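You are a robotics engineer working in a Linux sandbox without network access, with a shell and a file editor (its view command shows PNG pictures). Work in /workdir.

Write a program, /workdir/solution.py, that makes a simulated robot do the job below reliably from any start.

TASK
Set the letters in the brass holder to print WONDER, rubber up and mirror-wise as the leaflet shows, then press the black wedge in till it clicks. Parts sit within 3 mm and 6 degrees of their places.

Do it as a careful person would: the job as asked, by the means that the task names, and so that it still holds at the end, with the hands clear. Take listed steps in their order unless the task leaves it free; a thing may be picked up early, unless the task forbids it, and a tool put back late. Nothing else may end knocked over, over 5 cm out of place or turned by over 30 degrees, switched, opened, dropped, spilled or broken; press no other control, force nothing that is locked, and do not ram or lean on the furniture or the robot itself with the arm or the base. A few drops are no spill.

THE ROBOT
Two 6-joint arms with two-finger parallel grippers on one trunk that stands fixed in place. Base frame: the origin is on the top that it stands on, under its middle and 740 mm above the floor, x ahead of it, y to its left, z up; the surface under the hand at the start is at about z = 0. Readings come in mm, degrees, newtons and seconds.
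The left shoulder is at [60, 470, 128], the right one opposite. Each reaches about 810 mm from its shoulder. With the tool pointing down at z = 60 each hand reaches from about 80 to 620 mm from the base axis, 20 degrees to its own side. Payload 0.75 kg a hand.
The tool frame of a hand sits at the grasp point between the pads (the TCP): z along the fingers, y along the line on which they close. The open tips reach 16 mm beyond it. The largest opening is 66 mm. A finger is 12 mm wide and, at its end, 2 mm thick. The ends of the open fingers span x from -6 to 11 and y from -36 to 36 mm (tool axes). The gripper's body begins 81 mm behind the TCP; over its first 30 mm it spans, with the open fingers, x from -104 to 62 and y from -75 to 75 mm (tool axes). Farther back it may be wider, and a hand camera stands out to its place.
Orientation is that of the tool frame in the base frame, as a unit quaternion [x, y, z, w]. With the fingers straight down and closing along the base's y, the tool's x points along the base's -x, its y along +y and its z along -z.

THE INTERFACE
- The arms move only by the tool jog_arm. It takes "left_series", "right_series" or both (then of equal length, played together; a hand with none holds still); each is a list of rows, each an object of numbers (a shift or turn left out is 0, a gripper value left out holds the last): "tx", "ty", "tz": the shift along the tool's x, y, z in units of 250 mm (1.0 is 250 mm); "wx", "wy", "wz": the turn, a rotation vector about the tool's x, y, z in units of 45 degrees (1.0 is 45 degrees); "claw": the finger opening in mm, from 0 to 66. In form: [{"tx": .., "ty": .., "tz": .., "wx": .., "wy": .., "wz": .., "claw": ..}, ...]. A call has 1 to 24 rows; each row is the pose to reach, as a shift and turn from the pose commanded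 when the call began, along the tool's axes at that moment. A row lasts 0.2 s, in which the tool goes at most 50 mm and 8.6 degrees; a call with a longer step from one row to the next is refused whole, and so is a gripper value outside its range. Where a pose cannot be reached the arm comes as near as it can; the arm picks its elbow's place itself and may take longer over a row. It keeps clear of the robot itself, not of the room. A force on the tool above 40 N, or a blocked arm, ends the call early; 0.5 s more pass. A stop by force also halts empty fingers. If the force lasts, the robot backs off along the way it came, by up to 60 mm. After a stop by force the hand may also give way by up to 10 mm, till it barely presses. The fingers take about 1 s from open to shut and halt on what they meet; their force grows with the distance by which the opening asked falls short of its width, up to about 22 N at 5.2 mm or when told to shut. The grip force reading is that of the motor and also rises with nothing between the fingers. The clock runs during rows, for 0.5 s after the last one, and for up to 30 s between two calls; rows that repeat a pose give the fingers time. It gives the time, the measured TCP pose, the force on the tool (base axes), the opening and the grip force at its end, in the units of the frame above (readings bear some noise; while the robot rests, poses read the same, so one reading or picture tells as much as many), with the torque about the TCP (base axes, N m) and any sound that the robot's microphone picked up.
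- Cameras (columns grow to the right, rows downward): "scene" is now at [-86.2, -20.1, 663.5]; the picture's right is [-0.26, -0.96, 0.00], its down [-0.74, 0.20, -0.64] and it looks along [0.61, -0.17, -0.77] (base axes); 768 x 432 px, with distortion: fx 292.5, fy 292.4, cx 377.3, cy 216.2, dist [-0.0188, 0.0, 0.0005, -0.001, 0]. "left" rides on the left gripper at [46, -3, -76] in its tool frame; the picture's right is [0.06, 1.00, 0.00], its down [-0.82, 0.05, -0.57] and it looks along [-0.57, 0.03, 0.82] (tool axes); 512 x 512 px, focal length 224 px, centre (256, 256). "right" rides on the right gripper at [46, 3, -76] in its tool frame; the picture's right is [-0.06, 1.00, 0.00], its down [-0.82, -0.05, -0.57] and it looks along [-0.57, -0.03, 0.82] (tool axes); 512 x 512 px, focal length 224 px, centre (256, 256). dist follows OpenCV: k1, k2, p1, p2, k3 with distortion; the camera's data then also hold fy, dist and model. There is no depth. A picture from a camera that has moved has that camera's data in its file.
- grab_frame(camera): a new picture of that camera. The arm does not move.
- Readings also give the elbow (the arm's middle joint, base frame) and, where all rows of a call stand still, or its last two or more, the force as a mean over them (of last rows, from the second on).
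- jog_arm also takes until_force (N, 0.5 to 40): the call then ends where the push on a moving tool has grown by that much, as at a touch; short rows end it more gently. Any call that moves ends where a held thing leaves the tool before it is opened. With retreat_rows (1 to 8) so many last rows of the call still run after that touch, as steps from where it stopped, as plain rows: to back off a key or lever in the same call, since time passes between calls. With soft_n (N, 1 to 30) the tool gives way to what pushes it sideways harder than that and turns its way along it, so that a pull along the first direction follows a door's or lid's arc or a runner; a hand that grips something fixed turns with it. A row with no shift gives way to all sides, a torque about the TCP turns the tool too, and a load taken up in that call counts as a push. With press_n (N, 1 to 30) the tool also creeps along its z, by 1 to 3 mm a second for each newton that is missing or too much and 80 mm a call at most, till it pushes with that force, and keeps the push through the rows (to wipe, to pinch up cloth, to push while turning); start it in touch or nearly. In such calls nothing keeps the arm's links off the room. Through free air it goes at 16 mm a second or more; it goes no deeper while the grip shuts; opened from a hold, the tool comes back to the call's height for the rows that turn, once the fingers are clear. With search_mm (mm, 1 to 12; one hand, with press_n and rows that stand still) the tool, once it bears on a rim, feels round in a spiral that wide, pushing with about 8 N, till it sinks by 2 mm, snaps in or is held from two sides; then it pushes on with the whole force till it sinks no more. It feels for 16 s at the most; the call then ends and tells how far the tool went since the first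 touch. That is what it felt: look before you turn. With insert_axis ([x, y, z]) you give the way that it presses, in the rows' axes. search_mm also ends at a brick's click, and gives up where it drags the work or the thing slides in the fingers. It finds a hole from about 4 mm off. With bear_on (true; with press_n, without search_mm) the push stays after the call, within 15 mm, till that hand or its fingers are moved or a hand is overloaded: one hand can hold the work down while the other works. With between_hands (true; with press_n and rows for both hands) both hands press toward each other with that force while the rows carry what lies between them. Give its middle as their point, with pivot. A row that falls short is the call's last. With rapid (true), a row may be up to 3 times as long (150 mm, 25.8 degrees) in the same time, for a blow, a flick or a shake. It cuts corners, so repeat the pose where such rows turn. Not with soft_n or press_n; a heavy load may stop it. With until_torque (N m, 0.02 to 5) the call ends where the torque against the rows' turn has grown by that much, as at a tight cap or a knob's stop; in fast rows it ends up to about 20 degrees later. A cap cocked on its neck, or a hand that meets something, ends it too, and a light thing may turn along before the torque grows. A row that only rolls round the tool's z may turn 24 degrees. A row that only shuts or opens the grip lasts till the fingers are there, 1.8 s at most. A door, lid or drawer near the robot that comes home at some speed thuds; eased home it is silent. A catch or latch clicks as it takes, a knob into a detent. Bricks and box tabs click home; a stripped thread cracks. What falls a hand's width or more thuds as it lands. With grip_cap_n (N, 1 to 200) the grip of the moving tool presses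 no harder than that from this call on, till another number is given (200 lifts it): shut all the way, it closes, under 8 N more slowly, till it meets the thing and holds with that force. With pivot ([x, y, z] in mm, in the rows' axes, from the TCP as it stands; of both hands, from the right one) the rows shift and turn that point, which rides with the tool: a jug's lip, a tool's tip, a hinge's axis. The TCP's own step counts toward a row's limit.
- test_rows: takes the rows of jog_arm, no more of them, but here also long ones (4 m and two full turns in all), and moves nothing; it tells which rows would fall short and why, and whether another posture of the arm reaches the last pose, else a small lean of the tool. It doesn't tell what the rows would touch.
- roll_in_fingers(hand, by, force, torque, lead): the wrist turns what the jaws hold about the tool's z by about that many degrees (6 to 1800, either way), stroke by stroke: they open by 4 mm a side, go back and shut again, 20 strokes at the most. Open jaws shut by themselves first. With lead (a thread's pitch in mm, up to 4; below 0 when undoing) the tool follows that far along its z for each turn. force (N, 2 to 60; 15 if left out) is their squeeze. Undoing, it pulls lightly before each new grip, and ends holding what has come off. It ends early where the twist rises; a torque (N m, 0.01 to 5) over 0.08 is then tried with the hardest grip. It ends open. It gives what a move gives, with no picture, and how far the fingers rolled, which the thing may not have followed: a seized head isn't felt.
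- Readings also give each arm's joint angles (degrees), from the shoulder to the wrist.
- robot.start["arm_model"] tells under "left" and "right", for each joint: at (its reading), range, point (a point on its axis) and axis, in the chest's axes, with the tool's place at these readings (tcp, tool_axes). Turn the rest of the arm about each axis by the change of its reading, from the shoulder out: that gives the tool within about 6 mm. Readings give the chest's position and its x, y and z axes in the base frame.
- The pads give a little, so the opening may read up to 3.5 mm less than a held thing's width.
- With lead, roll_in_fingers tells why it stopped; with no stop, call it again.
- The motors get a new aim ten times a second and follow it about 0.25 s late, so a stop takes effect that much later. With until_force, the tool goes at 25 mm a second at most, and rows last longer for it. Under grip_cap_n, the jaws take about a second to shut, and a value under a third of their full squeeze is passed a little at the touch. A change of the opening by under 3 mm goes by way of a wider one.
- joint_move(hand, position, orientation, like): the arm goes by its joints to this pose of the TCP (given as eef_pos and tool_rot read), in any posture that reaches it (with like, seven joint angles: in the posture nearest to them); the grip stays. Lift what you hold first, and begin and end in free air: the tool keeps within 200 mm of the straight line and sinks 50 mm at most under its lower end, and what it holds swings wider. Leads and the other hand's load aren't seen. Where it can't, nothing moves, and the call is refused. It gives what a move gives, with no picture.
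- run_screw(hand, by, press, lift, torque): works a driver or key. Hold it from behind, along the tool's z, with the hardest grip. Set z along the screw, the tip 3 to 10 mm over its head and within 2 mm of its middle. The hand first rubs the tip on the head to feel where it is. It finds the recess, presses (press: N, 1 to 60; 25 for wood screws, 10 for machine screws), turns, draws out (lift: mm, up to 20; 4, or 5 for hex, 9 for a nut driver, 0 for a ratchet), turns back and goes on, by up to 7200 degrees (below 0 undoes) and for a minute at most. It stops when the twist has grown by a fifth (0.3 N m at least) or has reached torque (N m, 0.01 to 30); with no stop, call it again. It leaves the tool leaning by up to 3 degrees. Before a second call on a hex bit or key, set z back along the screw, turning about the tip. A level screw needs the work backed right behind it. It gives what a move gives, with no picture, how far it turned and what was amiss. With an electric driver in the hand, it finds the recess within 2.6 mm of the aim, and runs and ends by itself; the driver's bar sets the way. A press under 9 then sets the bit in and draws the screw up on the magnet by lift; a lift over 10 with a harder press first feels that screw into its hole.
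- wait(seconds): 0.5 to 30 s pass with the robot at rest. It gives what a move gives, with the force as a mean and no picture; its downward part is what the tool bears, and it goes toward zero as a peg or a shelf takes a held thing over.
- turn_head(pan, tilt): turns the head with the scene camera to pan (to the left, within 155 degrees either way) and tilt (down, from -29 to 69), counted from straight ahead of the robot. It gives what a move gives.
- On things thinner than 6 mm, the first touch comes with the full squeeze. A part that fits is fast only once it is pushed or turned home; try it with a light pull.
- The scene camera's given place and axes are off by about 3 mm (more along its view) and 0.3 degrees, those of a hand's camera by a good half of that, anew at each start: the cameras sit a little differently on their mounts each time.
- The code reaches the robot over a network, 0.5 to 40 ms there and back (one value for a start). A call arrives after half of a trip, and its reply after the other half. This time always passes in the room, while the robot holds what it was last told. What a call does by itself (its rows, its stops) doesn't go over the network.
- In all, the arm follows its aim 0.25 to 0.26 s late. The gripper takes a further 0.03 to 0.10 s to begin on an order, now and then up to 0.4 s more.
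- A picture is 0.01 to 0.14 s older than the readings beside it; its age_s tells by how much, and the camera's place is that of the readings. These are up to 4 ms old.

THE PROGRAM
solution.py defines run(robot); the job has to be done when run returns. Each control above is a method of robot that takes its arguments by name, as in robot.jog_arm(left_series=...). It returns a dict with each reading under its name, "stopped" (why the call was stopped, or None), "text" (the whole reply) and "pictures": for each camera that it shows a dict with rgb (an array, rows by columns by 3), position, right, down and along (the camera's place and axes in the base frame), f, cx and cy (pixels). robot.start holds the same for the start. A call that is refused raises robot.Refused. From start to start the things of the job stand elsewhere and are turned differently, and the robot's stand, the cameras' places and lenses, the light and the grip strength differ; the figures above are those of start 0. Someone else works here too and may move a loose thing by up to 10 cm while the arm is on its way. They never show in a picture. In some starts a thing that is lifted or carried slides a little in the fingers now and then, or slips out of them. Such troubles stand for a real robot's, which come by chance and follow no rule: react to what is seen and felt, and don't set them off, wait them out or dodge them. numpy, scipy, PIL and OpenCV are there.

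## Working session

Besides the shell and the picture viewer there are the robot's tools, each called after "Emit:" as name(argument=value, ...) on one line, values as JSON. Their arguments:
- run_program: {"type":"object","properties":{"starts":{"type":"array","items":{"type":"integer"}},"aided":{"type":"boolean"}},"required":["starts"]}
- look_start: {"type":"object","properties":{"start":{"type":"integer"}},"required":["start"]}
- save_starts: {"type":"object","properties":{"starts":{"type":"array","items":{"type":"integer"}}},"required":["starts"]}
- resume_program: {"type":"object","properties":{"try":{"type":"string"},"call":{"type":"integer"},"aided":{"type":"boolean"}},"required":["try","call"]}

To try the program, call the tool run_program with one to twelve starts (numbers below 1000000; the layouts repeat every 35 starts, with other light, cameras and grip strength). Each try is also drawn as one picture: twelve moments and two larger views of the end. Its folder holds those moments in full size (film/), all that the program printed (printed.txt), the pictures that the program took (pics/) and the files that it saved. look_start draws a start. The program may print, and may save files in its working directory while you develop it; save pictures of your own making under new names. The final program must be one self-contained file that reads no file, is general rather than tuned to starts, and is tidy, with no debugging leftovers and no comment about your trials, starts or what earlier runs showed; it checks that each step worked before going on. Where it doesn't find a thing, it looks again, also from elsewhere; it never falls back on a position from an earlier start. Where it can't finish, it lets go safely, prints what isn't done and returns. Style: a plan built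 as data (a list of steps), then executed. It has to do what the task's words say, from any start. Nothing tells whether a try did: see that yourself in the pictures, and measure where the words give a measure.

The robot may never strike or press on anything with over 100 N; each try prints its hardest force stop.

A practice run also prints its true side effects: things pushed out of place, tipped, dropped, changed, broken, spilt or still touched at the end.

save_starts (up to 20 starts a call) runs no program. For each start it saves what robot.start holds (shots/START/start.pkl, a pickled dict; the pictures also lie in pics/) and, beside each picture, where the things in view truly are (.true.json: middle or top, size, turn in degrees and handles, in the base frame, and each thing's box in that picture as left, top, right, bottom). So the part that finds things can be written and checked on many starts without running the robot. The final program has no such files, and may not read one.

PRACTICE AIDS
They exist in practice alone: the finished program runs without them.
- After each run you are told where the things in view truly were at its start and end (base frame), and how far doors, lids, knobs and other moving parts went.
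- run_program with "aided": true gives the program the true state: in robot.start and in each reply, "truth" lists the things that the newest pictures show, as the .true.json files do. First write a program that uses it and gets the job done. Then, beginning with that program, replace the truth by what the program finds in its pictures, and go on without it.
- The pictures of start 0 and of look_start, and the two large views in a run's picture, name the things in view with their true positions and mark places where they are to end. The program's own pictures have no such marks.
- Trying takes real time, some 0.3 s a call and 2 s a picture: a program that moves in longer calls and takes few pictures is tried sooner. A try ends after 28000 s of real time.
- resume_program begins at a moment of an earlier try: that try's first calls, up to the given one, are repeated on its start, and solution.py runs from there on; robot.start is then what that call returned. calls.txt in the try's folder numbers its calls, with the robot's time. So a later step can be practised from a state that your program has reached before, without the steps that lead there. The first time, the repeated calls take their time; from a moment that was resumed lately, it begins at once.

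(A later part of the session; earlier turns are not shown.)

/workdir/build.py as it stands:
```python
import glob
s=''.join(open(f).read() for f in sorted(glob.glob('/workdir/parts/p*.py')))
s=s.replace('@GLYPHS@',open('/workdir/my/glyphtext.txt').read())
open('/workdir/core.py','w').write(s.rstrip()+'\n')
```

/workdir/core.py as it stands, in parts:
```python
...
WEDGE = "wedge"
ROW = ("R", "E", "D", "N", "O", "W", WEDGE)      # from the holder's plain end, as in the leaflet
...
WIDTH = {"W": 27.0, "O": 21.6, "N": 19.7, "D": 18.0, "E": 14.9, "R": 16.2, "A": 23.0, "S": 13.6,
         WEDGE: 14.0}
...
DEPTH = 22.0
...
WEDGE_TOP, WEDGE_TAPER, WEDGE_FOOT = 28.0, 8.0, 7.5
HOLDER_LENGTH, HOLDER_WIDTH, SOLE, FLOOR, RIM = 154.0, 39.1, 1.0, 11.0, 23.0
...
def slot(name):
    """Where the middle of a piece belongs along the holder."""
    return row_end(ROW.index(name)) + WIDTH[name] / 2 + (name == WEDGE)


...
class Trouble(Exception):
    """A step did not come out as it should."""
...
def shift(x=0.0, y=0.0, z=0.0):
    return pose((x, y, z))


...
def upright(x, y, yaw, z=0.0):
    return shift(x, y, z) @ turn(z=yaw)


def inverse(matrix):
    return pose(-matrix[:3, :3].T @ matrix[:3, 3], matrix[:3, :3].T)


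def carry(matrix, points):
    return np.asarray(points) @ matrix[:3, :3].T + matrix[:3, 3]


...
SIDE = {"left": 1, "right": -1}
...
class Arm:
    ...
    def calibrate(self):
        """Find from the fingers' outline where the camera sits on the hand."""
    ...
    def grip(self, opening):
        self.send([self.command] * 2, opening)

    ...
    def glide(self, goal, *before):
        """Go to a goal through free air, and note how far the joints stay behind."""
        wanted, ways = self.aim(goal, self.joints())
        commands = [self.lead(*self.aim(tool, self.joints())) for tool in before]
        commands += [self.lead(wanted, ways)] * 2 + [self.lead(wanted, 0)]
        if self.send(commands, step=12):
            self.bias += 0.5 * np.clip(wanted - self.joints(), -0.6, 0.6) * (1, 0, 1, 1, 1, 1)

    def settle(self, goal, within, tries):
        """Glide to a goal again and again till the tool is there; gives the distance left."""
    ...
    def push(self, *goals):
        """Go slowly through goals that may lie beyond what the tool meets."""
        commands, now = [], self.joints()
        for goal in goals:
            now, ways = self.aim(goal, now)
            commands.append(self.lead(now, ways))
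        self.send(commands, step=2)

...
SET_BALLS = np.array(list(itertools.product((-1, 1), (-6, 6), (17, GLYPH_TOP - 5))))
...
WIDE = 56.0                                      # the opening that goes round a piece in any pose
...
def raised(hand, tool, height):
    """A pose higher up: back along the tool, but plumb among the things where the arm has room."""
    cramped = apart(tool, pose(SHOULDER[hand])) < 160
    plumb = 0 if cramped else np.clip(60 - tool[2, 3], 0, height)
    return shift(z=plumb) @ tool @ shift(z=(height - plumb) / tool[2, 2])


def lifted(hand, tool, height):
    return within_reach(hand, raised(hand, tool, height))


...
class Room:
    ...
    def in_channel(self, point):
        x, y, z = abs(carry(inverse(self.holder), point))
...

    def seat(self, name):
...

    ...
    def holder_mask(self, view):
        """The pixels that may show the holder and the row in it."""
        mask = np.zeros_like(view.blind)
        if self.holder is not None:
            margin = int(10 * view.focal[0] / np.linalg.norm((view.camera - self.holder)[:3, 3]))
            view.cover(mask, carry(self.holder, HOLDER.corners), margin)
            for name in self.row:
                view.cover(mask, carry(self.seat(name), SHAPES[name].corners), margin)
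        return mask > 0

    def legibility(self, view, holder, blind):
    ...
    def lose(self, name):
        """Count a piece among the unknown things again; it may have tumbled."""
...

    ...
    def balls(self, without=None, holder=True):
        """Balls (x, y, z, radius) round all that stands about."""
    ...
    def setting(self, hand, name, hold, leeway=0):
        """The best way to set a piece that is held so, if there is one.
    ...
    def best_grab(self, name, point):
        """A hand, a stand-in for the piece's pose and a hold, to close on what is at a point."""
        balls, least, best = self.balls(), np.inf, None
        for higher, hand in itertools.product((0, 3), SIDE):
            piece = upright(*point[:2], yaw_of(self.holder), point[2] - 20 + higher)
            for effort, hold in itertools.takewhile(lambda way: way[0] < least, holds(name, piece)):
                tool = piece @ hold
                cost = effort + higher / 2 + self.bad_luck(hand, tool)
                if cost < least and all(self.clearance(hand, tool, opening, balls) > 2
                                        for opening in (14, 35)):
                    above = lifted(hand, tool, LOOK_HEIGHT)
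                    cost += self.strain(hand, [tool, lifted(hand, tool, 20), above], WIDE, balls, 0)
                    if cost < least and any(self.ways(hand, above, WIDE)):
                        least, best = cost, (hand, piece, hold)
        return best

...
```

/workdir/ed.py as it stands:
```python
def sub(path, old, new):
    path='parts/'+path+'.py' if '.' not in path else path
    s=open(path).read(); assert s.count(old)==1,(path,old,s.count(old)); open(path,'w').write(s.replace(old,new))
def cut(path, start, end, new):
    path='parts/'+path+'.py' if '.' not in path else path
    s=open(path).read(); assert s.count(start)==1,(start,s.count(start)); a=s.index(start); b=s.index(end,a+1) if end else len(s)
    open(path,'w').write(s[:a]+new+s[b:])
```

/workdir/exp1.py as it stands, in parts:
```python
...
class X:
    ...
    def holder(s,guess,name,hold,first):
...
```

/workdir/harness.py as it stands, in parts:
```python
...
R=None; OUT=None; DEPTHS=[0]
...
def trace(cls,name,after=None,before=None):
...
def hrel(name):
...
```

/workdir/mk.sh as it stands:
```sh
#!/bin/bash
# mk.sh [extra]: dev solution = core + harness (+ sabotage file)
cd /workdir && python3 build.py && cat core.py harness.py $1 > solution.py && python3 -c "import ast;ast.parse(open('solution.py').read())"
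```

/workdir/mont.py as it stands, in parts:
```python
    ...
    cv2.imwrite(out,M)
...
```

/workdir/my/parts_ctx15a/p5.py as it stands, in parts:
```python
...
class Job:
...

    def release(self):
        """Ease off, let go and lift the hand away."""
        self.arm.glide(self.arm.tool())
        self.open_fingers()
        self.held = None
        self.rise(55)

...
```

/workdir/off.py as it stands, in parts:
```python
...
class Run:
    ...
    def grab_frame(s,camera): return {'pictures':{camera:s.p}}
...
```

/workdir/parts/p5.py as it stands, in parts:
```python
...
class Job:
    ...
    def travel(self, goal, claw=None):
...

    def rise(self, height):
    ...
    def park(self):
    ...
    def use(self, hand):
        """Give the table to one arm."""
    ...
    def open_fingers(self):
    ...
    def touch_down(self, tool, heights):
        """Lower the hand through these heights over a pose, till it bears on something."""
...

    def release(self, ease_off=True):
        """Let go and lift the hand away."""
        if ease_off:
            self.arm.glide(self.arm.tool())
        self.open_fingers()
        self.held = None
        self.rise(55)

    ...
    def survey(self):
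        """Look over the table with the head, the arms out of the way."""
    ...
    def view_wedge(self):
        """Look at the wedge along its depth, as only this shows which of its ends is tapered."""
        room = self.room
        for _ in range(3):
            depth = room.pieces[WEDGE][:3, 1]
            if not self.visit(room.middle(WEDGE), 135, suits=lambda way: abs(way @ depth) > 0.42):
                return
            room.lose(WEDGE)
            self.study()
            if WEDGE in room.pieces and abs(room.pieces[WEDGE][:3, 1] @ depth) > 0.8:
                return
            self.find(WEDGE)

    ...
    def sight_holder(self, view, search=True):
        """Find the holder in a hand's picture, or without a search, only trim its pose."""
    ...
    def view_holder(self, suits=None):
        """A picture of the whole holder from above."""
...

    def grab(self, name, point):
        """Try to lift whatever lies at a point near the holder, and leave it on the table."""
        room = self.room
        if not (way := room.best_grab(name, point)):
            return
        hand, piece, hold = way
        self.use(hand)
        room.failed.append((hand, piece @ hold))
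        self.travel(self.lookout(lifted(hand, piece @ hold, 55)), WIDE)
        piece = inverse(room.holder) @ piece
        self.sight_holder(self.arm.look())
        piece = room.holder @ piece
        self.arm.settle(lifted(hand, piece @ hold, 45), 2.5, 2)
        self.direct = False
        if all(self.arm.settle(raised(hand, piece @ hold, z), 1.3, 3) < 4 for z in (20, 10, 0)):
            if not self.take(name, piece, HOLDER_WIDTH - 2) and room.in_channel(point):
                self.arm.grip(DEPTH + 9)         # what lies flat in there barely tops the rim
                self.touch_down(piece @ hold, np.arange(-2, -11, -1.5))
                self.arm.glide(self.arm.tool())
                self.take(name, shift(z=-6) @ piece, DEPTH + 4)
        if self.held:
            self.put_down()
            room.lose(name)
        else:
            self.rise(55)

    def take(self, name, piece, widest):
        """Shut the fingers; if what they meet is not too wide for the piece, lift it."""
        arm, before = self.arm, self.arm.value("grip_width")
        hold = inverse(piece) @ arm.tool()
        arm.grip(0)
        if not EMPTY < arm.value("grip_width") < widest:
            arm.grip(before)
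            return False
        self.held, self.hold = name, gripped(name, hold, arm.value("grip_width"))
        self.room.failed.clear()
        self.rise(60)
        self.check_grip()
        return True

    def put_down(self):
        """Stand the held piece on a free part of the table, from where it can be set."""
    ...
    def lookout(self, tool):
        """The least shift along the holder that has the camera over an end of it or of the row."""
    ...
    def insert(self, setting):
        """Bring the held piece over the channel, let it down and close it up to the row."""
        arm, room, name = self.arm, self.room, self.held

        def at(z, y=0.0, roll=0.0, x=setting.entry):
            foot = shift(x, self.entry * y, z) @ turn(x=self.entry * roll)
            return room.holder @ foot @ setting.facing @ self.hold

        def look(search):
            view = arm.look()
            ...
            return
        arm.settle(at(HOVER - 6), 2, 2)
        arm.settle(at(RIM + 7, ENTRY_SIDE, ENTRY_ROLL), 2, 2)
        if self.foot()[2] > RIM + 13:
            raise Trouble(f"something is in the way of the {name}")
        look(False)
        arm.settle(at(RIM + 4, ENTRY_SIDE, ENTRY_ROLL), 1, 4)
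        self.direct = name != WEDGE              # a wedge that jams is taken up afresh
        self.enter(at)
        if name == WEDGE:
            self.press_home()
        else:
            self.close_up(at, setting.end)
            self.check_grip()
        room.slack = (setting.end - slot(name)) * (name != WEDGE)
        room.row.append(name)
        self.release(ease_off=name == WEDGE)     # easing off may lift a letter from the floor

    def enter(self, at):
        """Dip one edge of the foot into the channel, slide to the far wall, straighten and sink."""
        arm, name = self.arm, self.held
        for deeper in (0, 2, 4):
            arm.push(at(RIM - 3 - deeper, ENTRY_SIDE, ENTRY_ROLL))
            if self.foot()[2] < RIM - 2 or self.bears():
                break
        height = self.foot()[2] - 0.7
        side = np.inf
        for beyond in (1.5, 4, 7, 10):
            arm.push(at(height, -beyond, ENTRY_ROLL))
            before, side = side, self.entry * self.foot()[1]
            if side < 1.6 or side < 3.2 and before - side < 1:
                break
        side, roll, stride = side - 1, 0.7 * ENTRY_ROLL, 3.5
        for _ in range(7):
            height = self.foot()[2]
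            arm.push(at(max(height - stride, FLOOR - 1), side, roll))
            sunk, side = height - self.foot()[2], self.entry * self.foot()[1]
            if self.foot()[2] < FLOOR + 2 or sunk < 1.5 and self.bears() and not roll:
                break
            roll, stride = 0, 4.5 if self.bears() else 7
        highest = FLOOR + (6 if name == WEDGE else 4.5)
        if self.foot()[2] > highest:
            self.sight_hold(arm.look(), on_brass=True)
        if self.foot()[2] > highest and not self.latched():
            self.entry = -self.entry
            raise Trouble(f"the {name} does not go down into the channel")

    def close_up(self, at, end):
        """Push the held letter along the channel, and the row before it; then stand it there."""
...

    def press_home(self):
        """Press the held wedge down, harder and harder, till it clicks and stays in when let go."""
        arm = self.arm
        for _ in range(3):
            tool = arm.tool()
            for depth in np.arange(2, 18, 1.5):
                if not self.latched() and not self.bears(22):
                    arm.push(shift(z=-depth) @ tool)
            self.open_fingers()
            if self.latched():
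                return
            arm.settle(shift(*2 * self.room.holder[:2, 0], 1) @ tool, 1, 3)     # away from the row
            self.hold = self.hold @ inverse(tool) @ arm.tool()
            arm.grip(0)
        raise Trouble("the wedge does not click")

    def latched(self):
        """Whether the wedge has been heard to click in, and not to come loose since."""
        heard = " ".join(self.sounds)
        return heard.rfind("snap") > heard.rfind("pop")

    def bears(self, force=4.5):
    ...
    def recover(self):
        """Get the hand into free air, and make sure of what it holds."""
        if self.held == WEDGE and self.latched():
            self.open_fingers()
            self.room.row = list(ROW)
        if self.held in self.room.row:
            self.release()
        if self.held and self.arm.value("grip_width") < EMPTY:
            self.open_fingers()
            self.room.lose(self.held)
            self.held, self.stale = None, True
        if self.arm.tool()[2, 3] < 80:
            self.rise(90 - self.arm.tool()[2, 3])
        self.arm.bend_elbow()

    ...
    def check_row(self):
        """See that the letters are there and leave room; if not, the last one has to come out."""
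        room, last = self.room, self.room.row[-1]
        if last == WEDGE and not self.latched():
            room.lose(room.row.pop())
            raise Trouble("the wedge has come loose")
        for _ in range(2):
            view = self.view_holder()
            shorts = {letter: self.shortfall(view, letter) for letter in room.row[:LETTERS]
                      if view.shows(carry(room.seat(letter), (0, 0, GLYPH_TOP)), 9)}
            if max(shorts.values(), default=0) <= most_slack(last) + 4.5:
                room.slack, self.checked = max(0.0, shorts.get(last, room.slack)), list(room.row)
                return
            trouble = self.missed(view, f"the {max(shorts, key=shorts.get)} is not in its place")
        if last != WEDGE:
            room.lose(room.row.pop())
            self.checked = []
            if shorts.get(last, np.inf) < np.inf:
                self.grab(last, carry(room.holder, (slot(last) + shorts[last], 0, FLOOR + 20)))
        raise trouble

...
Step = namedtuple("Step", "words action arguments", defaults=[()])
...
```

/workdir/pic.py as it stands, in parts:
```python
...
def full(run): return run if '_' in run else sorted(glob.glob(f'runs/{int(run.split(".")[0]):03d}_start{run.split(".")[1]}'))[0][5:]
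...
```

View /workdir/runs/062_start311/film.png

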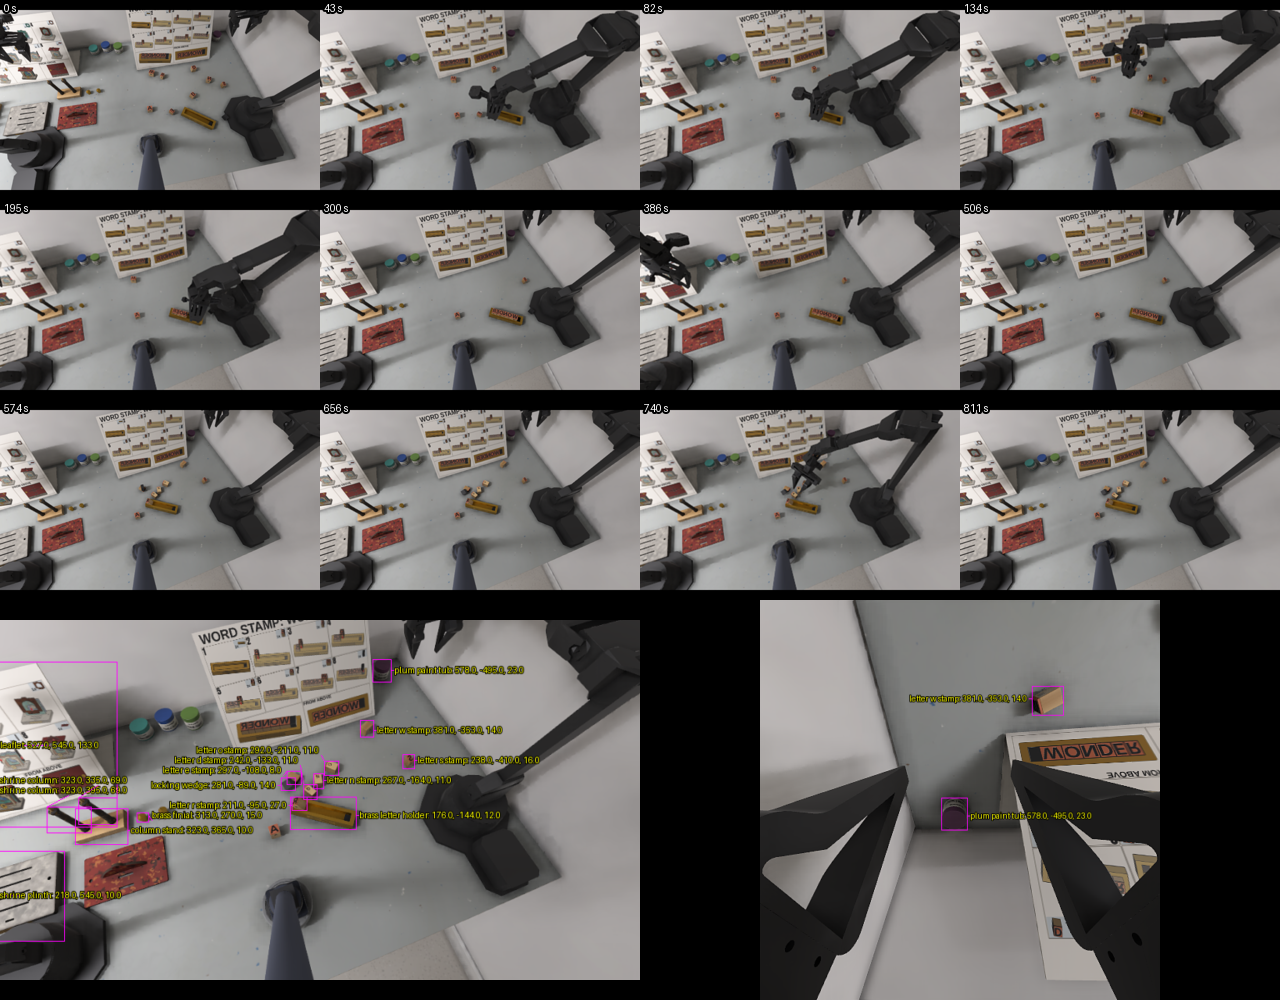

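```bash
cd /workdir && echo runs with logs: $(ls runs/0[3-6]*_start*/res.txt | wc -l); grep -l "HEARD pop" runs/*/res.txt | tr '\n' ' '; echo; echo noclick; grep -l "does not click" runs/*/printed.txt | tr '\n' ' '; echo; echo loose; grep -l "come loose" runs/*/printed.txt | tr '\n' ' '; echo; echo nodown;  grep -l "wedge does not go down" runs/*/printed.txt | tr '\n' ' '; echo; for f in $(grep -l "HEARD pop" runs/0[3-6]*/res.txt); do echo "== $f"; grep -B4 -A4 "HEARD pop" $f | grep -v " fit " | cut -c1-130; done | head -90
```

```text
runs with logs: 102
runs/019_start13/res.txt runs/027_start52/res.txt runs/032_start7/res.txt runs/034_start112/res.txt runs/062_start311/res.txt 
noclick
runs/018_start0/printed.txt runs/018_start1/printed.txt runs/018_start9/printed.txt runs/022_start14/printed.txt runs/030_start10/printed.txt runs/056_start320/printed.txt runs/062_start320/printed.txt 
loose
runs/062_start311/printed.txt 
nodown
runs/018_start5/printed.txt runs/020_start23/printed.txt runs/022_start26/printed.txt runs/027_start54/printed.txt runs/030_start17/printed.txt runs/030_start20/printed.txt runs/034_start109/printed.txt runs/034_start110/printed.txt runs/034_start112/printed.txt runs/036_start127/printed.txt runs/038_start204/printed.txt 
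== runs/032_start7/res.txt
445   722     push piece [ 0.5 -0.3 21.4] [ 0.2  0.  -0.2] F [ 3.7 -4.1 -0.4] w 20.7
446   724     push piece [ 0.1  0.8 15. ] [-0.1 -0.2 -0.3] F [0.2 0.  0.9] w 20.7
447   725   HEARD snap [0.1, 0.4, -0.1] [1.5, -2.0, 8.2]
447   725     push piece [ 0.1  0.9 14.5] [-0.2 -0.4 -0.1] F [ 1.5 -2.   8.2] w 20.7
448   727   HEARD pop [0.7, 0.0, -0.1] [0.3, -0.2, 0.6]
451   730     settle left 2.2 of 1.0 after 3
452   732   HEARD snap [0.3, -0.6, 0.0] [-2.4, 1.2, 0.1]
458   740  sight_holder -> [281.6  66.9  -3.3] [-0.  -0.  -0.9] 
458   740  check_row -> slack 0.0 TRUE wedge dxyz [ 1.3 -1.  11. ] yaw 0 tilt 0
== runs/034_start112/res.txt
499   759     push piece [ 2.3 -0.4  9.3] [-1.7 -1.6  0.8] F [ 0.2  0.5 11.2] w 20.9
500   760     push piece [ 2.2 -0.4  9.3] [-1.1 -0.9  0.5] F [-4.7  8.  12.7] w 20.9
501   762   HEARD snap [0.0, 0.1, -0.7] [-1.6, 3.3, 19.2]
501   762     push piece [ 2.3 -0.5  9.2] [-1.4 -1.1  0.4] F [-1.6  3.3 19.2] w 20.9
502   763   HEARD pop [0.1, 0.2, 0.2] [-0.7, 1.1, 0.0]
504   766   HEARD snap [0.1, -0.1, 0.5] [-1.7, 2.1, 0.5]
510   775  sight_holder -> [280.3  70.5  -3.1] [-0.   0.   0.2] 
510   775  check_row -> slack 0.0 TRUE wedge dxyz [ 1.3  0.  11. ] yaw 1 tilt 0
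== runs/062_start311/res.txt
523   473     push piece [-1.1 -1.7 12.2] [  0.3   0.9 179.9] F [ 0.5  2.5 14.4] w 20.8
524   474     push piece [-1.1 -1.7 12.1] [  -0.3   -0.9 -179.9] F [ 4.9  4.5 19.1] w 20.8
525   475   HEARD snap [2.3, -7.5, 26.4] [0.1, 0.9, 0.2]
525   475     push piece [-1.1 -1.7 12. ] [  0.    0.8 180. ] F [ 4.3  6.6 26.4] w 20.8
528   478   HEARD pop [-1.9, 0.5, 2.2] [-0.7, 0.1, 0.8]
529   480  recover 
529   480  pick wedge
535   496   study -> A(162,-19,-93) S(230,-406,87) strangers [(306, 203), (284, 212), (185, 227)] off [0. 0. 0. 0. 0. 0.]
537   499   study -> A(162,-19,-93) S(230,-406,87) strangers [(188, 225)] off [0. 0. 0. 0. 0. 0.]
```

```bash
cd /workdir && awk '$1>=345' runs/062_start320/res.txt | grep -v " fit \|study" | cut -c1-150 | head -70; grep -n "47[4-9]\.[0-9] s\|480\.[0-9] s" runs/062_start311/calls.txt
```

```text
347   418     SLID [ 0.8 -0.   0.2] [-0.  -2.1  0. ] {'on_brass': True}
347   418   sight_holder -> piece [ 1.9  3.5 29.8] [ 5.  -2.4 -0.1] TRUE wedge dxyz [-1.  2. 29.] yaw 0 tilt 5
351   423     settle left 1.2 of 1.0 after 4
352   424     push piece [ 0.4  5.5 22.4] [ 5.3  0.5 -0. ] F [-0.8  0.8  6.1] w 20.8
353   426     push piece [ 0.7  4.7 22.4] [ 5.5  0.3 -0.3] F [ 0.3  1.8 -0. ] w 20.8
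354   427     push piece [ 1.1 -0.5 22.4] [ 4.9 -0.2 -0.4] F [ 1.8  0.3 -1.3] w 20.8
355   428     push piece [ 0.4  0.  20. ] [4.1 0.7 0. ] F [0.2 0.9 1.2] w 20.8
356   430     push piece [ 0.6  1.  12.6] [ 0.3 -0.2  0.3] F [ 7.6 -2.   0.3] w 20.8
357   430     push piece [ 0.2  0.7 11.7] [ 0.2 -0.1  0.4] F [ 0.5 -1.4  1.9] w 20.8
358   431     push piece [ 0.   0.9 11.3] [0.3 0.1 0.4] F [0.4 0.6 6.5] w 20.8
359   432     push piece [ 0.   0.9 11.3] [0.4 0.2 0.4] F [ 1.5 -0.3  7.3] w 20.8
360   433     push piece [-0.2  1.  11.2] [0.6 0.6 0.4] F [ 0.5 -0.5  9.1] w 20.8
361   434     push piece [-0.4  1.1 11.2] [0.5 0.4 0.4] F [11.2 -5.3  9.5] w 20.8
362   435     push piece [-0.8  1.3 10.9] [0.5 0.4 0.4] F [ 8.4 -4.5 12.3] w 20.8
363   436     push piece [-1.   1.3 10.9] [0.5 0.4 0.4] F [11.5 -4.8 13.6] w 20.8
364   437     push piece [-1.2  1.3 10.8] [0.9 0.4 0.3] F [ 9.  -4.6 18.5] w 20.8
365   437     push piece [-1.3  1.5 10.8] [0.9 0.5 0.3] F [ 7.7 -3.9 18.6] w 20.8
366   438     push piece [-1.6  1.5 10.8] [0.9 0.5 0.3] F [ 7.9 -3.6 19. ] w 20.8
367   439     push piece [-2.   1.6 10.7] [0.9 0.6 0.3] F [ 9.2 -4.  20.4] w 20.8
373   447     push piece [-0.9  0.2 12.5] [0.  0.3 0.4] F [-1.   0.4  5.1] w 20.8
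374   448     push piece [-1.3 -0.1 12.4] [0.1 0.4 0.6] F [ 0.3 -0.   7.1] w 20.8
375   448     push piece [-1.6  0.  12.3] [0.2 0.4 0.6] F [-0.1  0.1  8.5] w 20.8
376   449     push piece [-2.   0.1 12.3] [0.4 0.7 0.6] F [ 1.4 -0.4  9.1] w 20.8
377   450     push piece [-2.4  0.4 12.1] [0.5 1.  0.6] F [ 7.2 -3.6 11.5] w 20.8
378   451     push piece [-2.5  0.4 12.2] [0.4 0.7 0.6] F [ 8.  -5.  10.2] w 20.8
379   453     push piece [-3.   0.7 12.3] [0.4 0.9 0.6] F [ 6.6 -4.7 15.7] w 20.8
380   453     push piece [-3.   0.6 12.3] [0.4 0.9 0.4] F [ 3.8 -1.6 16.8] w 20.8
381   454     push piece [-3.1  0.8 12.3] [0.5 1.  0.5] F [ 6.  -3.3 19.5] w 20.8
382   455     push piece [-3.3  0.8 12.2] [0.5 1.  0.5] F [ 6.6 -4.4 20.3] w 20.8
383   456     push piece [-3.5  0.8 12.2] [0.5 1.  0.5] F [ 7.  -3.3 20.3] w 20.8
389   463     push piece [-0.9  0.3 12.6] [0.1 0.2 0.4] F [ 0.  -0.5  3.9] w 20.8
390   464     push piece [-0.9  0.3 12.6] [0.1 0.2 0.4] F [-1.1  0.8  3.9] w 20.8
391   465     push piece [-1.2  0.3 12.5] [0.1 0.4 0.4] F [-1.3  0.1  7.2] w 20.8
392   466     push piece [-1.7  0.5 12.5] [0.3 0.8 0.4] F [-0.3  0.2  8.3] w 20.8
393   467     push piece [-2.1  0.6 12.3] [0.3 0.8 0.4] F [ 8.3 -5.4  9.6] w 20.8
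394   468     push piece [-2.4  0.5 12.3] [0.2 0.6 0.5] F [ 3.8 -2.5 10.6] w 20.8
395   469     push piece [-2.8  0.7 12.3] [0.6 1.4 0.5] F [ 1.5 -1.3 10.9] w 20.8
396   471     push piece [-2.9  0.7 12.5] [0.4 1.1 0.5] F [10.6 -5.8 12.8] w 20.8
397   472     push piece [-3.2  0.8 12.4] [0.3 1.  0.6] F [ 9.  -4.  16.7] w 20.8
398   473     push piece [-3.3  0.9 12.3] [0.5 1.1 0.5] F [ 6.8 -2.  20.4] w 20.8
399   474     push piece [-3.5  0.9 12.3] [0.5 1.1 0.5] F [ 7.8 -3.3 20.8] w 20.8
404   480   !! insert the wedge does not click
404   480  recover 
405   482  put_down wedge
407   485     SLID [-2.8  0.5 -0.4] [ 1.1 24.  -0.4] {}
410   490     push piece [157.9  39.8   3.4] [ 0.2  0.  -0. ] F [ 1.7 -1.2 -0.2] w 21.1
411   491     push piece [158.6  39.1   0.5] [-0.1 -0.1  0.4] F [-3.2  1.  -0.4] w 21.1
412   492     push piece [158.7  39.1   0.4] [ 0.1 -0.1  0. ] F [-1.6  1.8  1.9] w 21.1
413   493     push piece [157.9  39.7   0.2] [0.3 0.3 0.5] F [-1.2  0.4  8.9] w 21.1
416   498  put_down -> S(289,-407,89) A(216,-17,-89) wedge(290,-90,-81) strangers []
416   498  pick wedge
418   500   view_wedge -> lean 0 [289.1 -87.2   0. ] [ 0.  -0.  98.6] [[291.0, -88.0, 14.0], 0, 98.0]
420   502   sight_piece -> [289.8 -87.2  -4.4] [-0.  -0.  98.7] true [291. -88.   0.] [ 0.  0. 98.]
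422   504   sight_piece -> [289.8 -87.3  -3.4] [-0.  -0.  98.6] true [291. -88.   0.] [ 0.  0. 98.]
426   510   take -> wedge True w 20.8
427   510  pick -> wedge right w 20.8 direct 1 hold [-6.8 -0.1 32.9] pitch 1
427   510  insert wedge cost 1.5 slack 0 entry 0
429   512   sight_holder -> piece [21.7 -1.5 63.6] [   0.3   -0.  -179.9] TRUE wedge dxyz [23.8 -1.1 63. ] yaw 1 tilt 1
432   516   sight_holder -> piece [ 0.   2.  31.7] [  -0.2    7.8 -179.8] TRUE wedge dxyz [ 1.8  0.6 30. ] yaw 0 tilt 5
434   519     push piece [-1.1  4.7 22.6] [  -0.5    8.7 -179.6] F [ 2.9 -1.7  3.2] w 20.8
435   520     push piece [-1.6  4.9 22.4] [  1.2  -8.6 179.5] F [-3.3  0.9  5.6] w 20.8
436   522     push piece [-0.4  2.  22.3] [  0.6  -8.  179.5] F [-0.6  1.3 -1. ] w 20.8
437   523     push piece [-0.3 -0.7 22.4] [  0.2  -7.5 179.3] F [-2.5  1.8 -1.5] w 20.8
438   524     push piece [-0.2 -0.5 21.2] [  0.9  -6.2 179.8] F [-3.   1.5  1. ] w 20.8
439   526     push piece [-1.3  0.5 14.7] [  -0.2    0.4 -179.9] F [ 4.7 -1.8 -0.6] w 20.8
440   526     push piece [-1.5  0.7 12.9] [  -0.4    0.1 -179.9] F [-1.8  1.1  1.4] w 20.8
441   527     push piece [-1.5  0.7 12.9] [  -0.4    0.1 -179.9] F [ 1.6 -0.3  0.4] w 20.8
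442   528   HEARD snap [0.8, -0.3, 5.4] [1.0, 0.5, -0.5]
442   528     push piece [-0.9  0.8 11.9] [  0.7  -0.4 179.9] F [0.4 0.8 5.4] w 20.8
448   537  sight_holder -> [222.4 117.8  -7.1] [  0.  -0. -82.] 
524:524 474.3 s jog_arm
525:525 475.0 s jog_arm
526:526 476.1 s jog_arm
527:527 477.2 s jog_arm
528:528 478.3 s jog_arm
529:529 480.4 s jog_arm
```

```bash
cd /workdir && cat pic.py; sed -n 552,572p runs/062_start311/calls.txt | tr '\n' ';'; python3 pic.py 62.311:513,516,544,547,555,565,577,581
```

```text
# pic.py run:n1,n2 run:n3 ... : montage of the pictures taken by (or last before) those call numbers
import sys,pickle,glob,cv2
from mont import mont
def files(run):
    st,log=pickle.load(open(f'runs/{run}/log.pkl','rb'))
    fs=sorted((f for f in glob.glob(f'runs/{run}/pics/*.png') if not f.split('/')[-1].startswith('000')),key=lambda f:int(f.split('/')[-1].split('_')[0]))
    ns=[l[0] for l in log if l[1]=='grab_frame']
    return dict(zip(ns,fs[len(fs)-len(ns):]))
def full(run): return run if '_' in run else sorted(glob.glob(f'runs/{int(run.split(".")[0]):03d}_start{run.split(".")[1]}'))[0][5:]
if __name__=='__main__':
    ims=[]
    for a in sys.argv[1:]:
        run,ns=a.split(':'); F=files(full(run))
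        for n in ns.split(','):
            k=max(k for k in F if k<=int(n)); im=cv2.imread(F[k]); im=im[:330,56:456] if im.shape[0]==512 else cv2.resize(im[:,120:644],(400,330)); im=im.copy(); cv2.putText(im,run+':'+str(k),(5,20),0,0.6,(0,255,0),2); ims.append(im)
    mont(ims,min(4 if len(ims)>6 or len(ims)==4 else 3,len(ims)),'my/m1.png',1 if len(ims)>2 else 1.5)
552 525.3 s jog_arm;553 529.7 s jog_arm;554 533.8 s jog_arm;555 533.8 s grab_frame;556 536.0 s jog_arm;557 537.5 s jog_arm;558 538.8 s jog_arm;559 540.1 s jog_arm;560 541.6 s jog_arm;561 543.8 s jog_arm;562 548.5 s jog_arm;563 552.8 s jog_arm;564 557.1 s jog_arm;565 557.1 s grab_frame;566 559.0 s jog_arm;567 560.1 s jog_arm;568 561.3 s jog_arm;569 563.6 s jog_arm;570 564.9 s jog_arm;571 566.0 s jog_arm;572 568.3 s jog_arm;
```

View /workdir/my/m1.png

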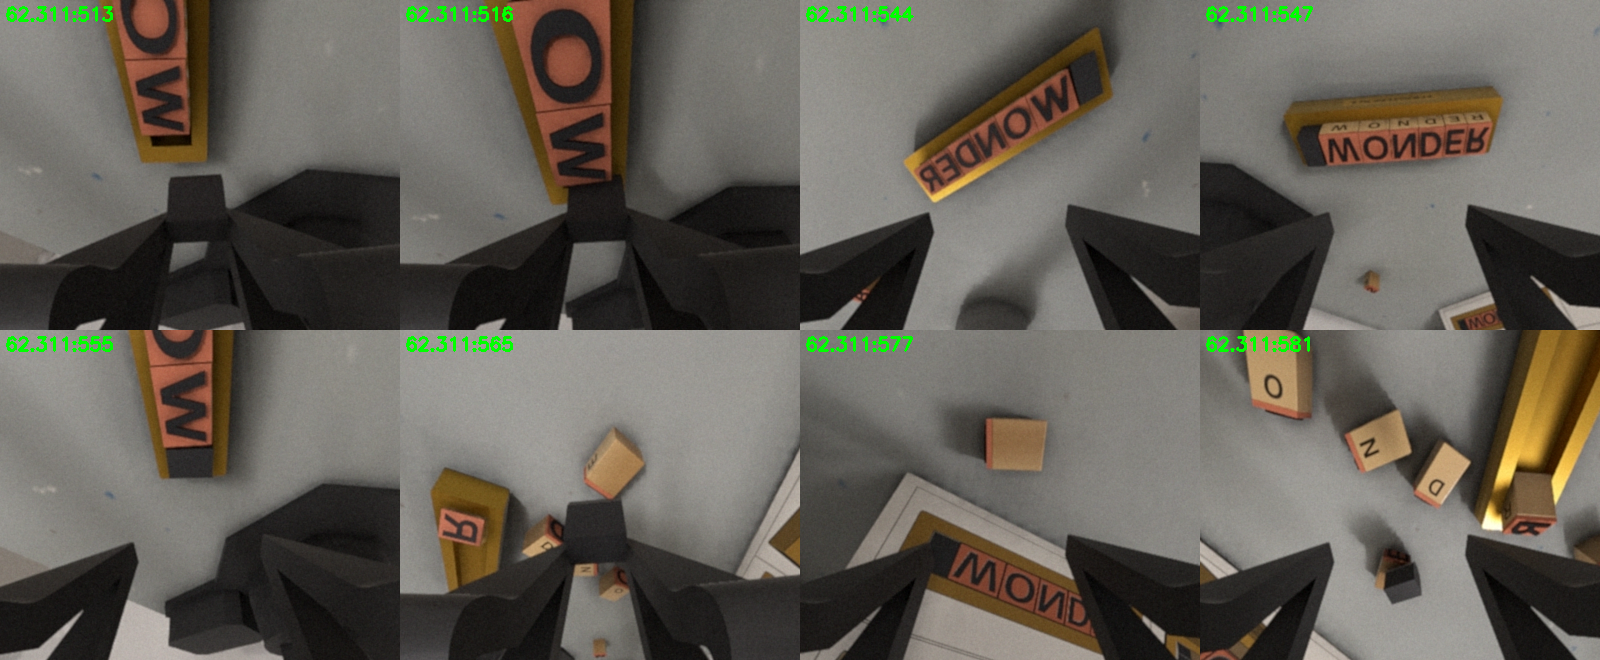

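```bash
cd /workdir && cp -r parts my/parts_ctx15b && python3 - <<'EOF'
from ed import *
cut('p5','''    def grab(self, name, point):''','''    def take(self''','''    def reach_over(self, name, point):
        """Bring a hand over a point near the holder; gives a stand-in for the piece and a hold."""
        room = self.room
        if not (way := room.best_grab(name, point)):
            return None
        hand, piece, hold = way
        self.use(hand)
        room.failed.append((hand, piece @ hold))
        self.travel(self.lookout(lifted(hand, piece @ hold, 55)), WIDE)
        piece = inverse(room.holder) @ piece
        self.sight_holder(self.arm.look())
        self.arm.settle(lifted(hand, room.holder @ piece @ hold, 45), 2.5, 2)
        return room.holder @ piece, hold

    def grab(self, name, point):
        """Try to lift whatever lies at a point near the holder, and leave it on the table."""
        if not (way := self.reach_over(name, point)):
            return
        (piece, hold), arm, self.direct = way, self.arm, False
        if all(arm.settle(raised(arm.hand, piece @ hold, z), 1.3, 3) < 4 for z in (20, 10, 0)):
            if not self.take(name, piece, HOLDER_WIDTH - 2) and self.room.in_channel(point):
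                arm.grip(DEPTH + 9)              # what lies flat in there barely tops the rim
                self.touch_down(piece @ hold, np.arange(-2, -11, -1.5))
                arm.glide(arm.tool())
                self.take(name, shift(z=-6) @ piece, DEPTH + 4)
        if self.held:
            self.put_down()
            self.room.lose(name)
        else:
            self.rise(55)

''')
cut('p5','''    def press_home(self):''','''    def latched(self''','''    def press(self, tool):
        """Press down from a pose, harder and harder, till the wedge clicks."""
        for depth in np.arange(2, 22, 1.5):
            if not self.latched() and not self.bears(22):
                self.arm.push(shift(z=-depth) @ tool)

    def press_home(self):
        """Press the held wedge in, and with a new grip again if it has not stayed in."""
        arm = self.arm
        for again in range(2):
            tool = arm.tool()
            self.press(tool)
            self.open_fingers()
            if self.latched() or again:
                return
            arm.settle(shift(*2 * self.room.holder[:2, 0], 1) @ tool, 1, 3)     # away from the row
            self.hold = self.hold @ inverse(tool) @ arm.tool()
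            arm.grip(0)

    def press_on_top(self):
        """Press the wedge that stands in its place with the tips of the shut fingers."""
        top = carry(self.room.holder, (slot(WEDGE) + 3, 0, FLOOR + WEDGE_TOP + 7))
        if way := self.reach_over(WEDGE, top):
            piece, hold = way
            self.arm.grip(0)
            self.arm.settle(shift(z=4) @ piece @ hold, 1.3, 3)
            self.press(piece @ hold)
            self.rise(55)

''')
sub('p5','''        if last == WEDGE and not self.latched():
            room.lose(room.row.pop())
            raise Trouble("the wedge has come loose")
''','''        for _ in range(3):
            if last == WEDGE and not self.latched():
                self.press_on_top()
        if last == WEDGE and not self.latched():
            room.lose(room.row.pop())
            raise Trouble("the wedge does not click")
''')
sub('p4','''        balls, least, best = self.balls(), np.inf, None
        for higher, hand''','''        balls, least, best = self.balls(name), np.inf, None
        for higher, hand''')
sub('p4','''            for name in self.row:
                centres = carry(self.seat(name), SET_BALLS * (WIDTH[name] / 2 - 5, 1, 1))
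                balls.append(np.c_[centres, np.full(len(centres), 5)])
''','''            for name in self.row:
                centres = carry(self.seat(name), SET_BALLS * (WIDTH[name] / 2 - 5, 1, 1))
                balls += [np.c_[centres, np.full(len(centres), 5)]] * (name != without)
''')
EOF
cat > sab_resume.py <<'EOF'

def sabotage(R):
    global PLAN
    R.start=dict(R.start); R.start['pictures']={h:R.r.grab_frame(camera=h)['pictures'][h] for h in SIDE}
    trace(Job,'press_on_top',before=lambda j:hrel(WEDGE),after=lambda j,r:hrel(WEDGE))
    def stock(j):
        j.room.row=list(ROW); j.room.slack=0; j.room.holder=upright(*HOLDER_AT); j.checked=list(ROW[:6]); j.room.touched|=set(ROW)
        j.arm=j.arms['right']; j.sounds.append('snap pop')
        j.arm.grip(45); j.rise(55)
        for hand in ('right','left'):
            j.use(hand); j.park(); j.arm.grip(66); j.arm.calibrate()
        j.survey(); j.view_holder()
    PLAN=[Step('stock',stock)]+PLAN[7:]
HOLDER_AT=(88,-231,-128)
EOF
./mk.sh sab_resume.py
```

```text
(no output)
```

Emit:
resume_program(try="062_start311", call=529, aided=true)

```text
start 311: the program ran to its end; ended at 533 s after 29 calls; force stops 0; side effects: none; picture: runs/063_start311/film.png
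truly, at the start (base frame, mm): brass letter holder middle [88.0, -231.0, 12.0], turned -128.0 degrees; letter r stamp middle [344.0, -112.0, 16.0], turned -125.0 degrees; letter e stamp middle [138.0, -119.0, 16.0], turned -51.0 degrees; letter d stamp middle [205.0, -238.0, 16.0], turned 123.0 degrees; letter n stamp middle [280.0, -346.0, 16.0], turned 64.0 degrees; letter o stamp middle [363.0, -288.0, 16.0], turned 5.0 degrees; letter w stamp middle [372.0, -60.0, 16.0], turned 67.0 degrees; locking wedge middle [70.0, -354.0, 14.0], turned 115.0 degrees; shrine column middle [323.0, 395.0, 69.0], turned -90.0 degrees; leaflet middle [527.0, 545.0, 133.0], turned -90.0 degrees; shrine column middle [323.0, 335.0, 69.0], turned -90.0 degrees; column stand middle [323.0, 365.0, 10.0], turned -90.0 degrees; letter s stamp middle [238.0, -410.0, 16.0], turned -90.0 degrees; plum paint tub middle [578.0, -495.0, 23.0], turned -105.0 degrees; shrine plinth middle [218.0, 545.0, 10.0], turned -90.0 degrees; brass finial middle [313.0, 270.0, 15.0], turned -90.0 degrees
truly, at the end (base frame, mm): brass letter holder middle [89.0, -232.0, 12.0], turned -127.0 degrees; letter r stamp middle [123.0, -185.0, 27.0], turned -127.0 degrees; letter e stamp middle [114.0, -198.0, 27.0], turned -127.0 degrees; letter d stamp middle [104.0, -211.0, 27.0], turned -127.0 degrees; letter n stamp middle [93.0, -226.0, 27.0], turned -127.0 degrees; letter o stamp middle [81.0, -242.0, 27.0], turned 53.0 degrees; letter w stamp middle [66.0, -262.0, 27.0], turned -127.0 degrees; locking wedge middle [53.0, -280.0, 25.0], turned 51.0 degrees; shrine column middle [323.0, 395.0, 69.0], turned -90.0 degrees; leaflet middle [527.0, 545.0, 133.0], turned -90.0 degrees; shrine column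 middle [323.0, 335.0, 69.0], turned -90.0 degrees; column stand middle [323.0, 365.0, 10.0], turned -90.0 degrees; letter s stamp middle [238.0, -410.0, 16.0], turned -90.0 degrees; plum paint tub middle [578.0, -495.0, 23.0], turned -105.0 degrees; shrine plinth middle [218.0, 545.0, 10.0], turned -90.0 degrees; brass finial middle [313.0, 270.0, 15.0], turned -90.0 degrees
WONDER is set and the wedge has clicked.
calls 27 clock 533.4 cpu 1
```

```bash
cd /workdir; grep -v " fit " runs/063_start311/res.txt | cut -c1-170 | head -70
```

```text
 11   497  survey ->  strangers [(241, -414), (171, -22), (306, 203), (160, -43), (39, -305)] H [  88. -231.    0.] [  -0.   -0. -128.]
 14   503  sight_holder -> [  74.5 -231.2   -1.3] [  -0.    -0.  -129.9] 
 14   503  press_on_top TRUE in holder [60.   0.1 26. ] tilt 0
 17   510   sight_holder -> [  78.5 -232.9   -1.4] [   0.    -0.  -130.5] 
 22   519   HEARD snap [2.4, 0.5, 14.5] [0.6, -0.3, -0.1]
 22   519     push [60.  -0.6 59.5] F [-1.9  1.5 14.5] w 0.0
 23   521  press_on_top -> TRUE in holder [60.   0.1 26. ] tilt 0
 26   529  sight_holder -> [  74.9 -232.7   -1. ] [   0.    -0.  -129.5] 
 26   529  check_row -> slack 0.0 TRUE wedge dxyz [ 1.3  0.1 11. ] yaw -2 tilt 0
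```

```bash
cd /workdir && python3 - <<'EOF'
from ed import *
sub('p5','''    def release(self, ease_off=True):
        """Let go and lift the hand away."""
        if ease_off:
            self.arm.glide(self.arm.tool())
        self.open_fingers()
''','''    def release(self):
        """Let go and lift the hand away."""
        self.open_fingers()
''')
sub('p5','''            self.room.lose(name)
        self.release()
''','''            self.room.lose(name)
        arm.glide(arm.tool())                    # ease off
        self.release()
''')
cut('p5','''        self.enter(at)
''','''    def enter(self''','''        self.enter(at)
        room.slack = (setting.end - slot(name)) * (name != WEDGE)
        room.row.append(name)
        if name == WEDGE:
            self.press(arm.tool())
        else:
            self.close_up(at, setting.end)
        self.release()

''')
cut('p5','''    def press_home(self):''','''    def press_on_top''','')
sub('p5','''        if self.held == WEDGE and self.latched():
            self.open_fingers()
''','''        if self.held == WEDGE and self.latched():
''')
sub('p5','''"""Bring the held piece over the channel, let it down and close it up to the row."""''','''"""Bring the held piece over the channel, let it down and push it home."""''')
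sub('p5','''        """See that the letters are there and leave room; if not, the last one has to come out."""''','''        """See that the pieces are home and leave room; if not, the last one has to come out."""''')
EOF
sed -i 's/^HOLDER_AT=.*/HOLDER_AT=(223,117,-83)/' sab_resume.py; ./mk.sh sab_resume.py; ls shots | wc -l; ls *.py | tr '\n' ' '; sed -n 365,369p runs/062_start320/calls.txt
```

```text
52
an1.py b1.py b2.py b3.py b4.py b5.py b6.py b7.py b8.py build.py cal1.py cal2.py cal3.py cal4.py cal5.py cal6.py cal7.py core.py crop.py dev.py devlog.py e1.py e2.py ed.py exp1.py fin.py g1.py g2.py g3.py g4.py g5.py g6.py h1.py h10.py h11.py h12.py h13.py h14.py h2.py h3.py h4.py h5.py h6.py h7.py h8.py h9.py harness.py k1.py k2.py k3.py k4.py k5.py k6.py meas.py mont.py off.py pic.py pic2.py plan1.py probe61.py q1.py q10.py q11.py q12.py q13.py q14.py q15.py q2.py q3.py q4.py q5.py q6.py q7.py q8.py q9.py r1.py r2.py r3.py s1.py s2.py s3.py s4.py sab_collect.py sab_drop.py sab_push.py sab_rel.py sab_resume.py sab_stop.py sab_tab.py sab_undo.py sab_wedge.py slips.py sm.py solution.py stat_rel.py t1.py t2.py t3.py tab.py topview.py v1.py v2.py v3.py v4.py w1.py w10.py w11.py w12.py w13.py w14.py w15.py w16.py w17.py w2.py w3.py w4.py w5.py w6.py w7.py w8.py w9.py x1.py 365 437.4 s jog_arm
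366 438.1 s jog_arm
367 438.9 s jog_arm
368 440.8 s jog_arm
369 442.3 s jog_arm
```

Emit:
resume_program(try="062_start320", call=368, aided=true)

```text
start 320: the program ran to its end; ended at 502 s after 39 calls; force stops 0; side effects: none; picture: runs/064_start320/film.png
truly, at the start (base frame, mm): brass letter holder middle [223.0, 115.0, 12.0], turned -83.0 degrees; letter r stamp middle [434.0, -168.0, 16.0], turned -56.0 degrees; letter e stamp middle [298.0, -27.0, 16.0], turned 71.0 degrees; letter d stamp middle [337.0, -178.0, 16.0], turned -19.0 degrees; letter n stamp middle [197.0, -427.0, 16.0], turned 129.0 degrees; letter o stamp middle [137.0, -186.0, 16.0], turned 55.0 degrees; letter w stamp middle [424.0, -9.0, 16.0], turned -138.0 degrees; locking wedge middle [306.0, -83.0, 14.0], turned -116.0 degrees; brass finial middle [363.0, 220.0, 15.0], turned -90.0 degrees; brass finial middle [363.0, 270.0, 15.0], turned -90.0 degrees; shrine column middle [373.0, 335.0, 69.0], turned -90.0 degrees; letter a stamp middle [218.0, -20.0, 16.0], turned -90.0 degrees; letter s stamp middle [288.0, -410.0, 16.0], turned -90.0 degrees; leaflet middle [573.0, -193.0, 133.0], turned -92.0 degrees; shrine roof middle [248.0, 320.0, 22.0], turned -90.0 degrees; shrine column middle [373.0, 395.0, 69.0], turned -90.0 degrees
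truly, at the end (base frame, mm): brass letter holder middle [223.0, 119.0, 12.0], turned -83.0 degrees; letter r stamp middle [215.0, 177.0, 27.0], turned -83.0 degrees; letter e stamp middle [218.0, 161.0, 27.0], turned -83.0 degrees; letter d stamp middle [220.0, 145.0, 27.0], turned -83.0 degrees; letter n stamp middle [222.0, 126.0, 27.0], turned -83.0 degrees; letter o stamp middle [225.0, 106.0, 27.0], turned -83.0 degrees; letter w stamp middle [228.0, 82.0, 27.0], turned -83.0 degrees; locking wedge middle [230.0, 60.0, 25.0], turned 97.0 degrees; shrine column middle [373.0, 395.0, 69.0], turned -90.0 degrees; shrine column middle [373.0, 335.0, 69.0], turned -90.0 degrees; leaflet middle [576.0, 545.0, 133.0], turned -90.0 degrees; column stand middle [373.0, 365.0, 10.0], turned -90.0 degrees; letter s stamp middle [288.0, -410.0, 16.0], turned -90.0 degrees; shrine plinth middle [268.0, 545.0, 10.0], turned -90.0 degrees; brass finial middle [363.0, 270.0, 15.0], turned -90.0 degrees; plum paint tub middle [628.0, -495.0, 23.0], turned -105.0 degrees
WONDER is set and the wedge has clicked.
calls 37 clock 501.6 cpu 2
```

```bash
cd /workdir; grep -v " fit " runs/064_start320/res.txt | cut -c1-170 | head -70; cat q7.py | head -50
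```

```text
 11   456  survey ->  strangers [(285, -404), (216, -20)] H [223. 117.   0.] [  0.   0. -83.]
 14   461  sight_holder -> [231.5 107.2  -1.7] [ -0.   0. -81.] 
 14   461  press_on_top TRUE in holder [60.4 -0.4 25. ] tilt 22
 19   472   sight_holder -> [223.5 117.4  -4. ] [ -0.    0.  -83.1] 
 25   482     push [63.4  0.5 59.2] F [-4.4  1.3  5.8] w 0.0
 26   482     push [63.3  0.5 59.3] F [-2.5  1.2  4.2] w 0.0
 27   483     push [62.6  0.6 59. ] F [-4.1  1.5  7.4] w 0.0
 28   484     push [62.4  0.6 58.9] F [-3.8  1.8  8. ] w 0.0
 29   485     push [59.9  0.5 58.8] F [ 1.7 -1.6  7.2] w 0.0
 30   486     push [60.   0.3 58.6] F [-6.3  1.4  9.1] w 0.0
 31   487     push [59.5  0.3 58.3] F [ 1.7 -1.9  8.6] w 0.0
 32   489   HEARD snap [-1.0, 0.8, 13.9] [-1.2, 0.5, 0.5]
 32   489     push [59.4  0.1 57.7] F [-0.9 -0.9 13.9] w 0.0
 33   492  press_on_top -> TRUE in holder [60.4 -0.4 25. ] tilt 22
 35   495  sight_holder -> [225.9 117.5  -8.1] [ -0.    0.  -82.9] 
 35   495  check_row -> slack 0.0 TRUE wedge dxyz [ 0.7 -0.2 11. ] yaw 0 tilt 0
# replay sight_holder on recorded states; compare with the truth (held piece relative to the holder)
from off import *
import glob
NAMES={c:f'letter {c.lower()} stamp' for c in 'WONDERAS'}; NAMES['wedge']='locking wedge'; NAMES['holder']='brass letter holder'
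def tp(T,n):
    t=T.get(NAMES[n]); return t and upright(*t['centre'][:2],t['yaw'],t['foot_top_z'][0])
class J(Job):
    def __init__(s): pass
    def level(s,view,place,spread): s.raw=place; return place
def replay(run,only=None,lim=2.5):
  r=Run(run); rec=pickle.load(open(f'runs/{r.run}/rec.pkl','rb')); out=[]
  for i,(n,name,a,k,st) in enumerate(rec):
    if name=='sight_holder' and (not only or n in only):
        v=r.view(n); v.camera=st['camera']; v.tool=st['tool']
        j=J(); j.room=Room(r.arms); j.arm=r.arms[r.hand]; j.arm.tilt_doubt=lambda: st['tilt']; j.held,j.hold=st['held'],st['hold']; j.room.holder=st['holder']; j.room.row=st['row']; j.room.slack=st['slack']; j.raw=None
        nxt=[q[4]['holder'] for q in rec[i+1:i+2]]
        try: j.sight_holder(v,*a,**k); res='ok' if j.raw is not None else 'skip'
        except Trouble as t: res='FAIL'
        d=carry(inverse(st['holder']),j.room.holder[:3,3]); e=carry(inverse(nxt[0]),j.room.holder[:3,3]) if nxt else np.zeros(3)
        T=r.truth(n); err=np.zeros(3)
        if st['held'] and tp(T,'holder') is not None and tp(T,st['held']) is not None and j.raw is not None:
            mid=(0,0,14); err=carry(inverse(j.raw)@v.tool@inverse(st['hold']),mid)-carry(inverse(tp(T,'holder')),T[NAMES[st['held']]]['centre']); out.append(err)
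        if res!='ok' or abs(e[:2]).max()>2 or abs(err[0])>lim: print(r.run,n,a,st['held'],res,'moved',d,'vs old result',e,'ERR',err,flush=True)
  return out
if __name__=='__main__':
  out=[]
  for run in sys.argv[1:]: out+=replay(run)
  print(len(out),np.mean(out,0),np.std(out,0))
```

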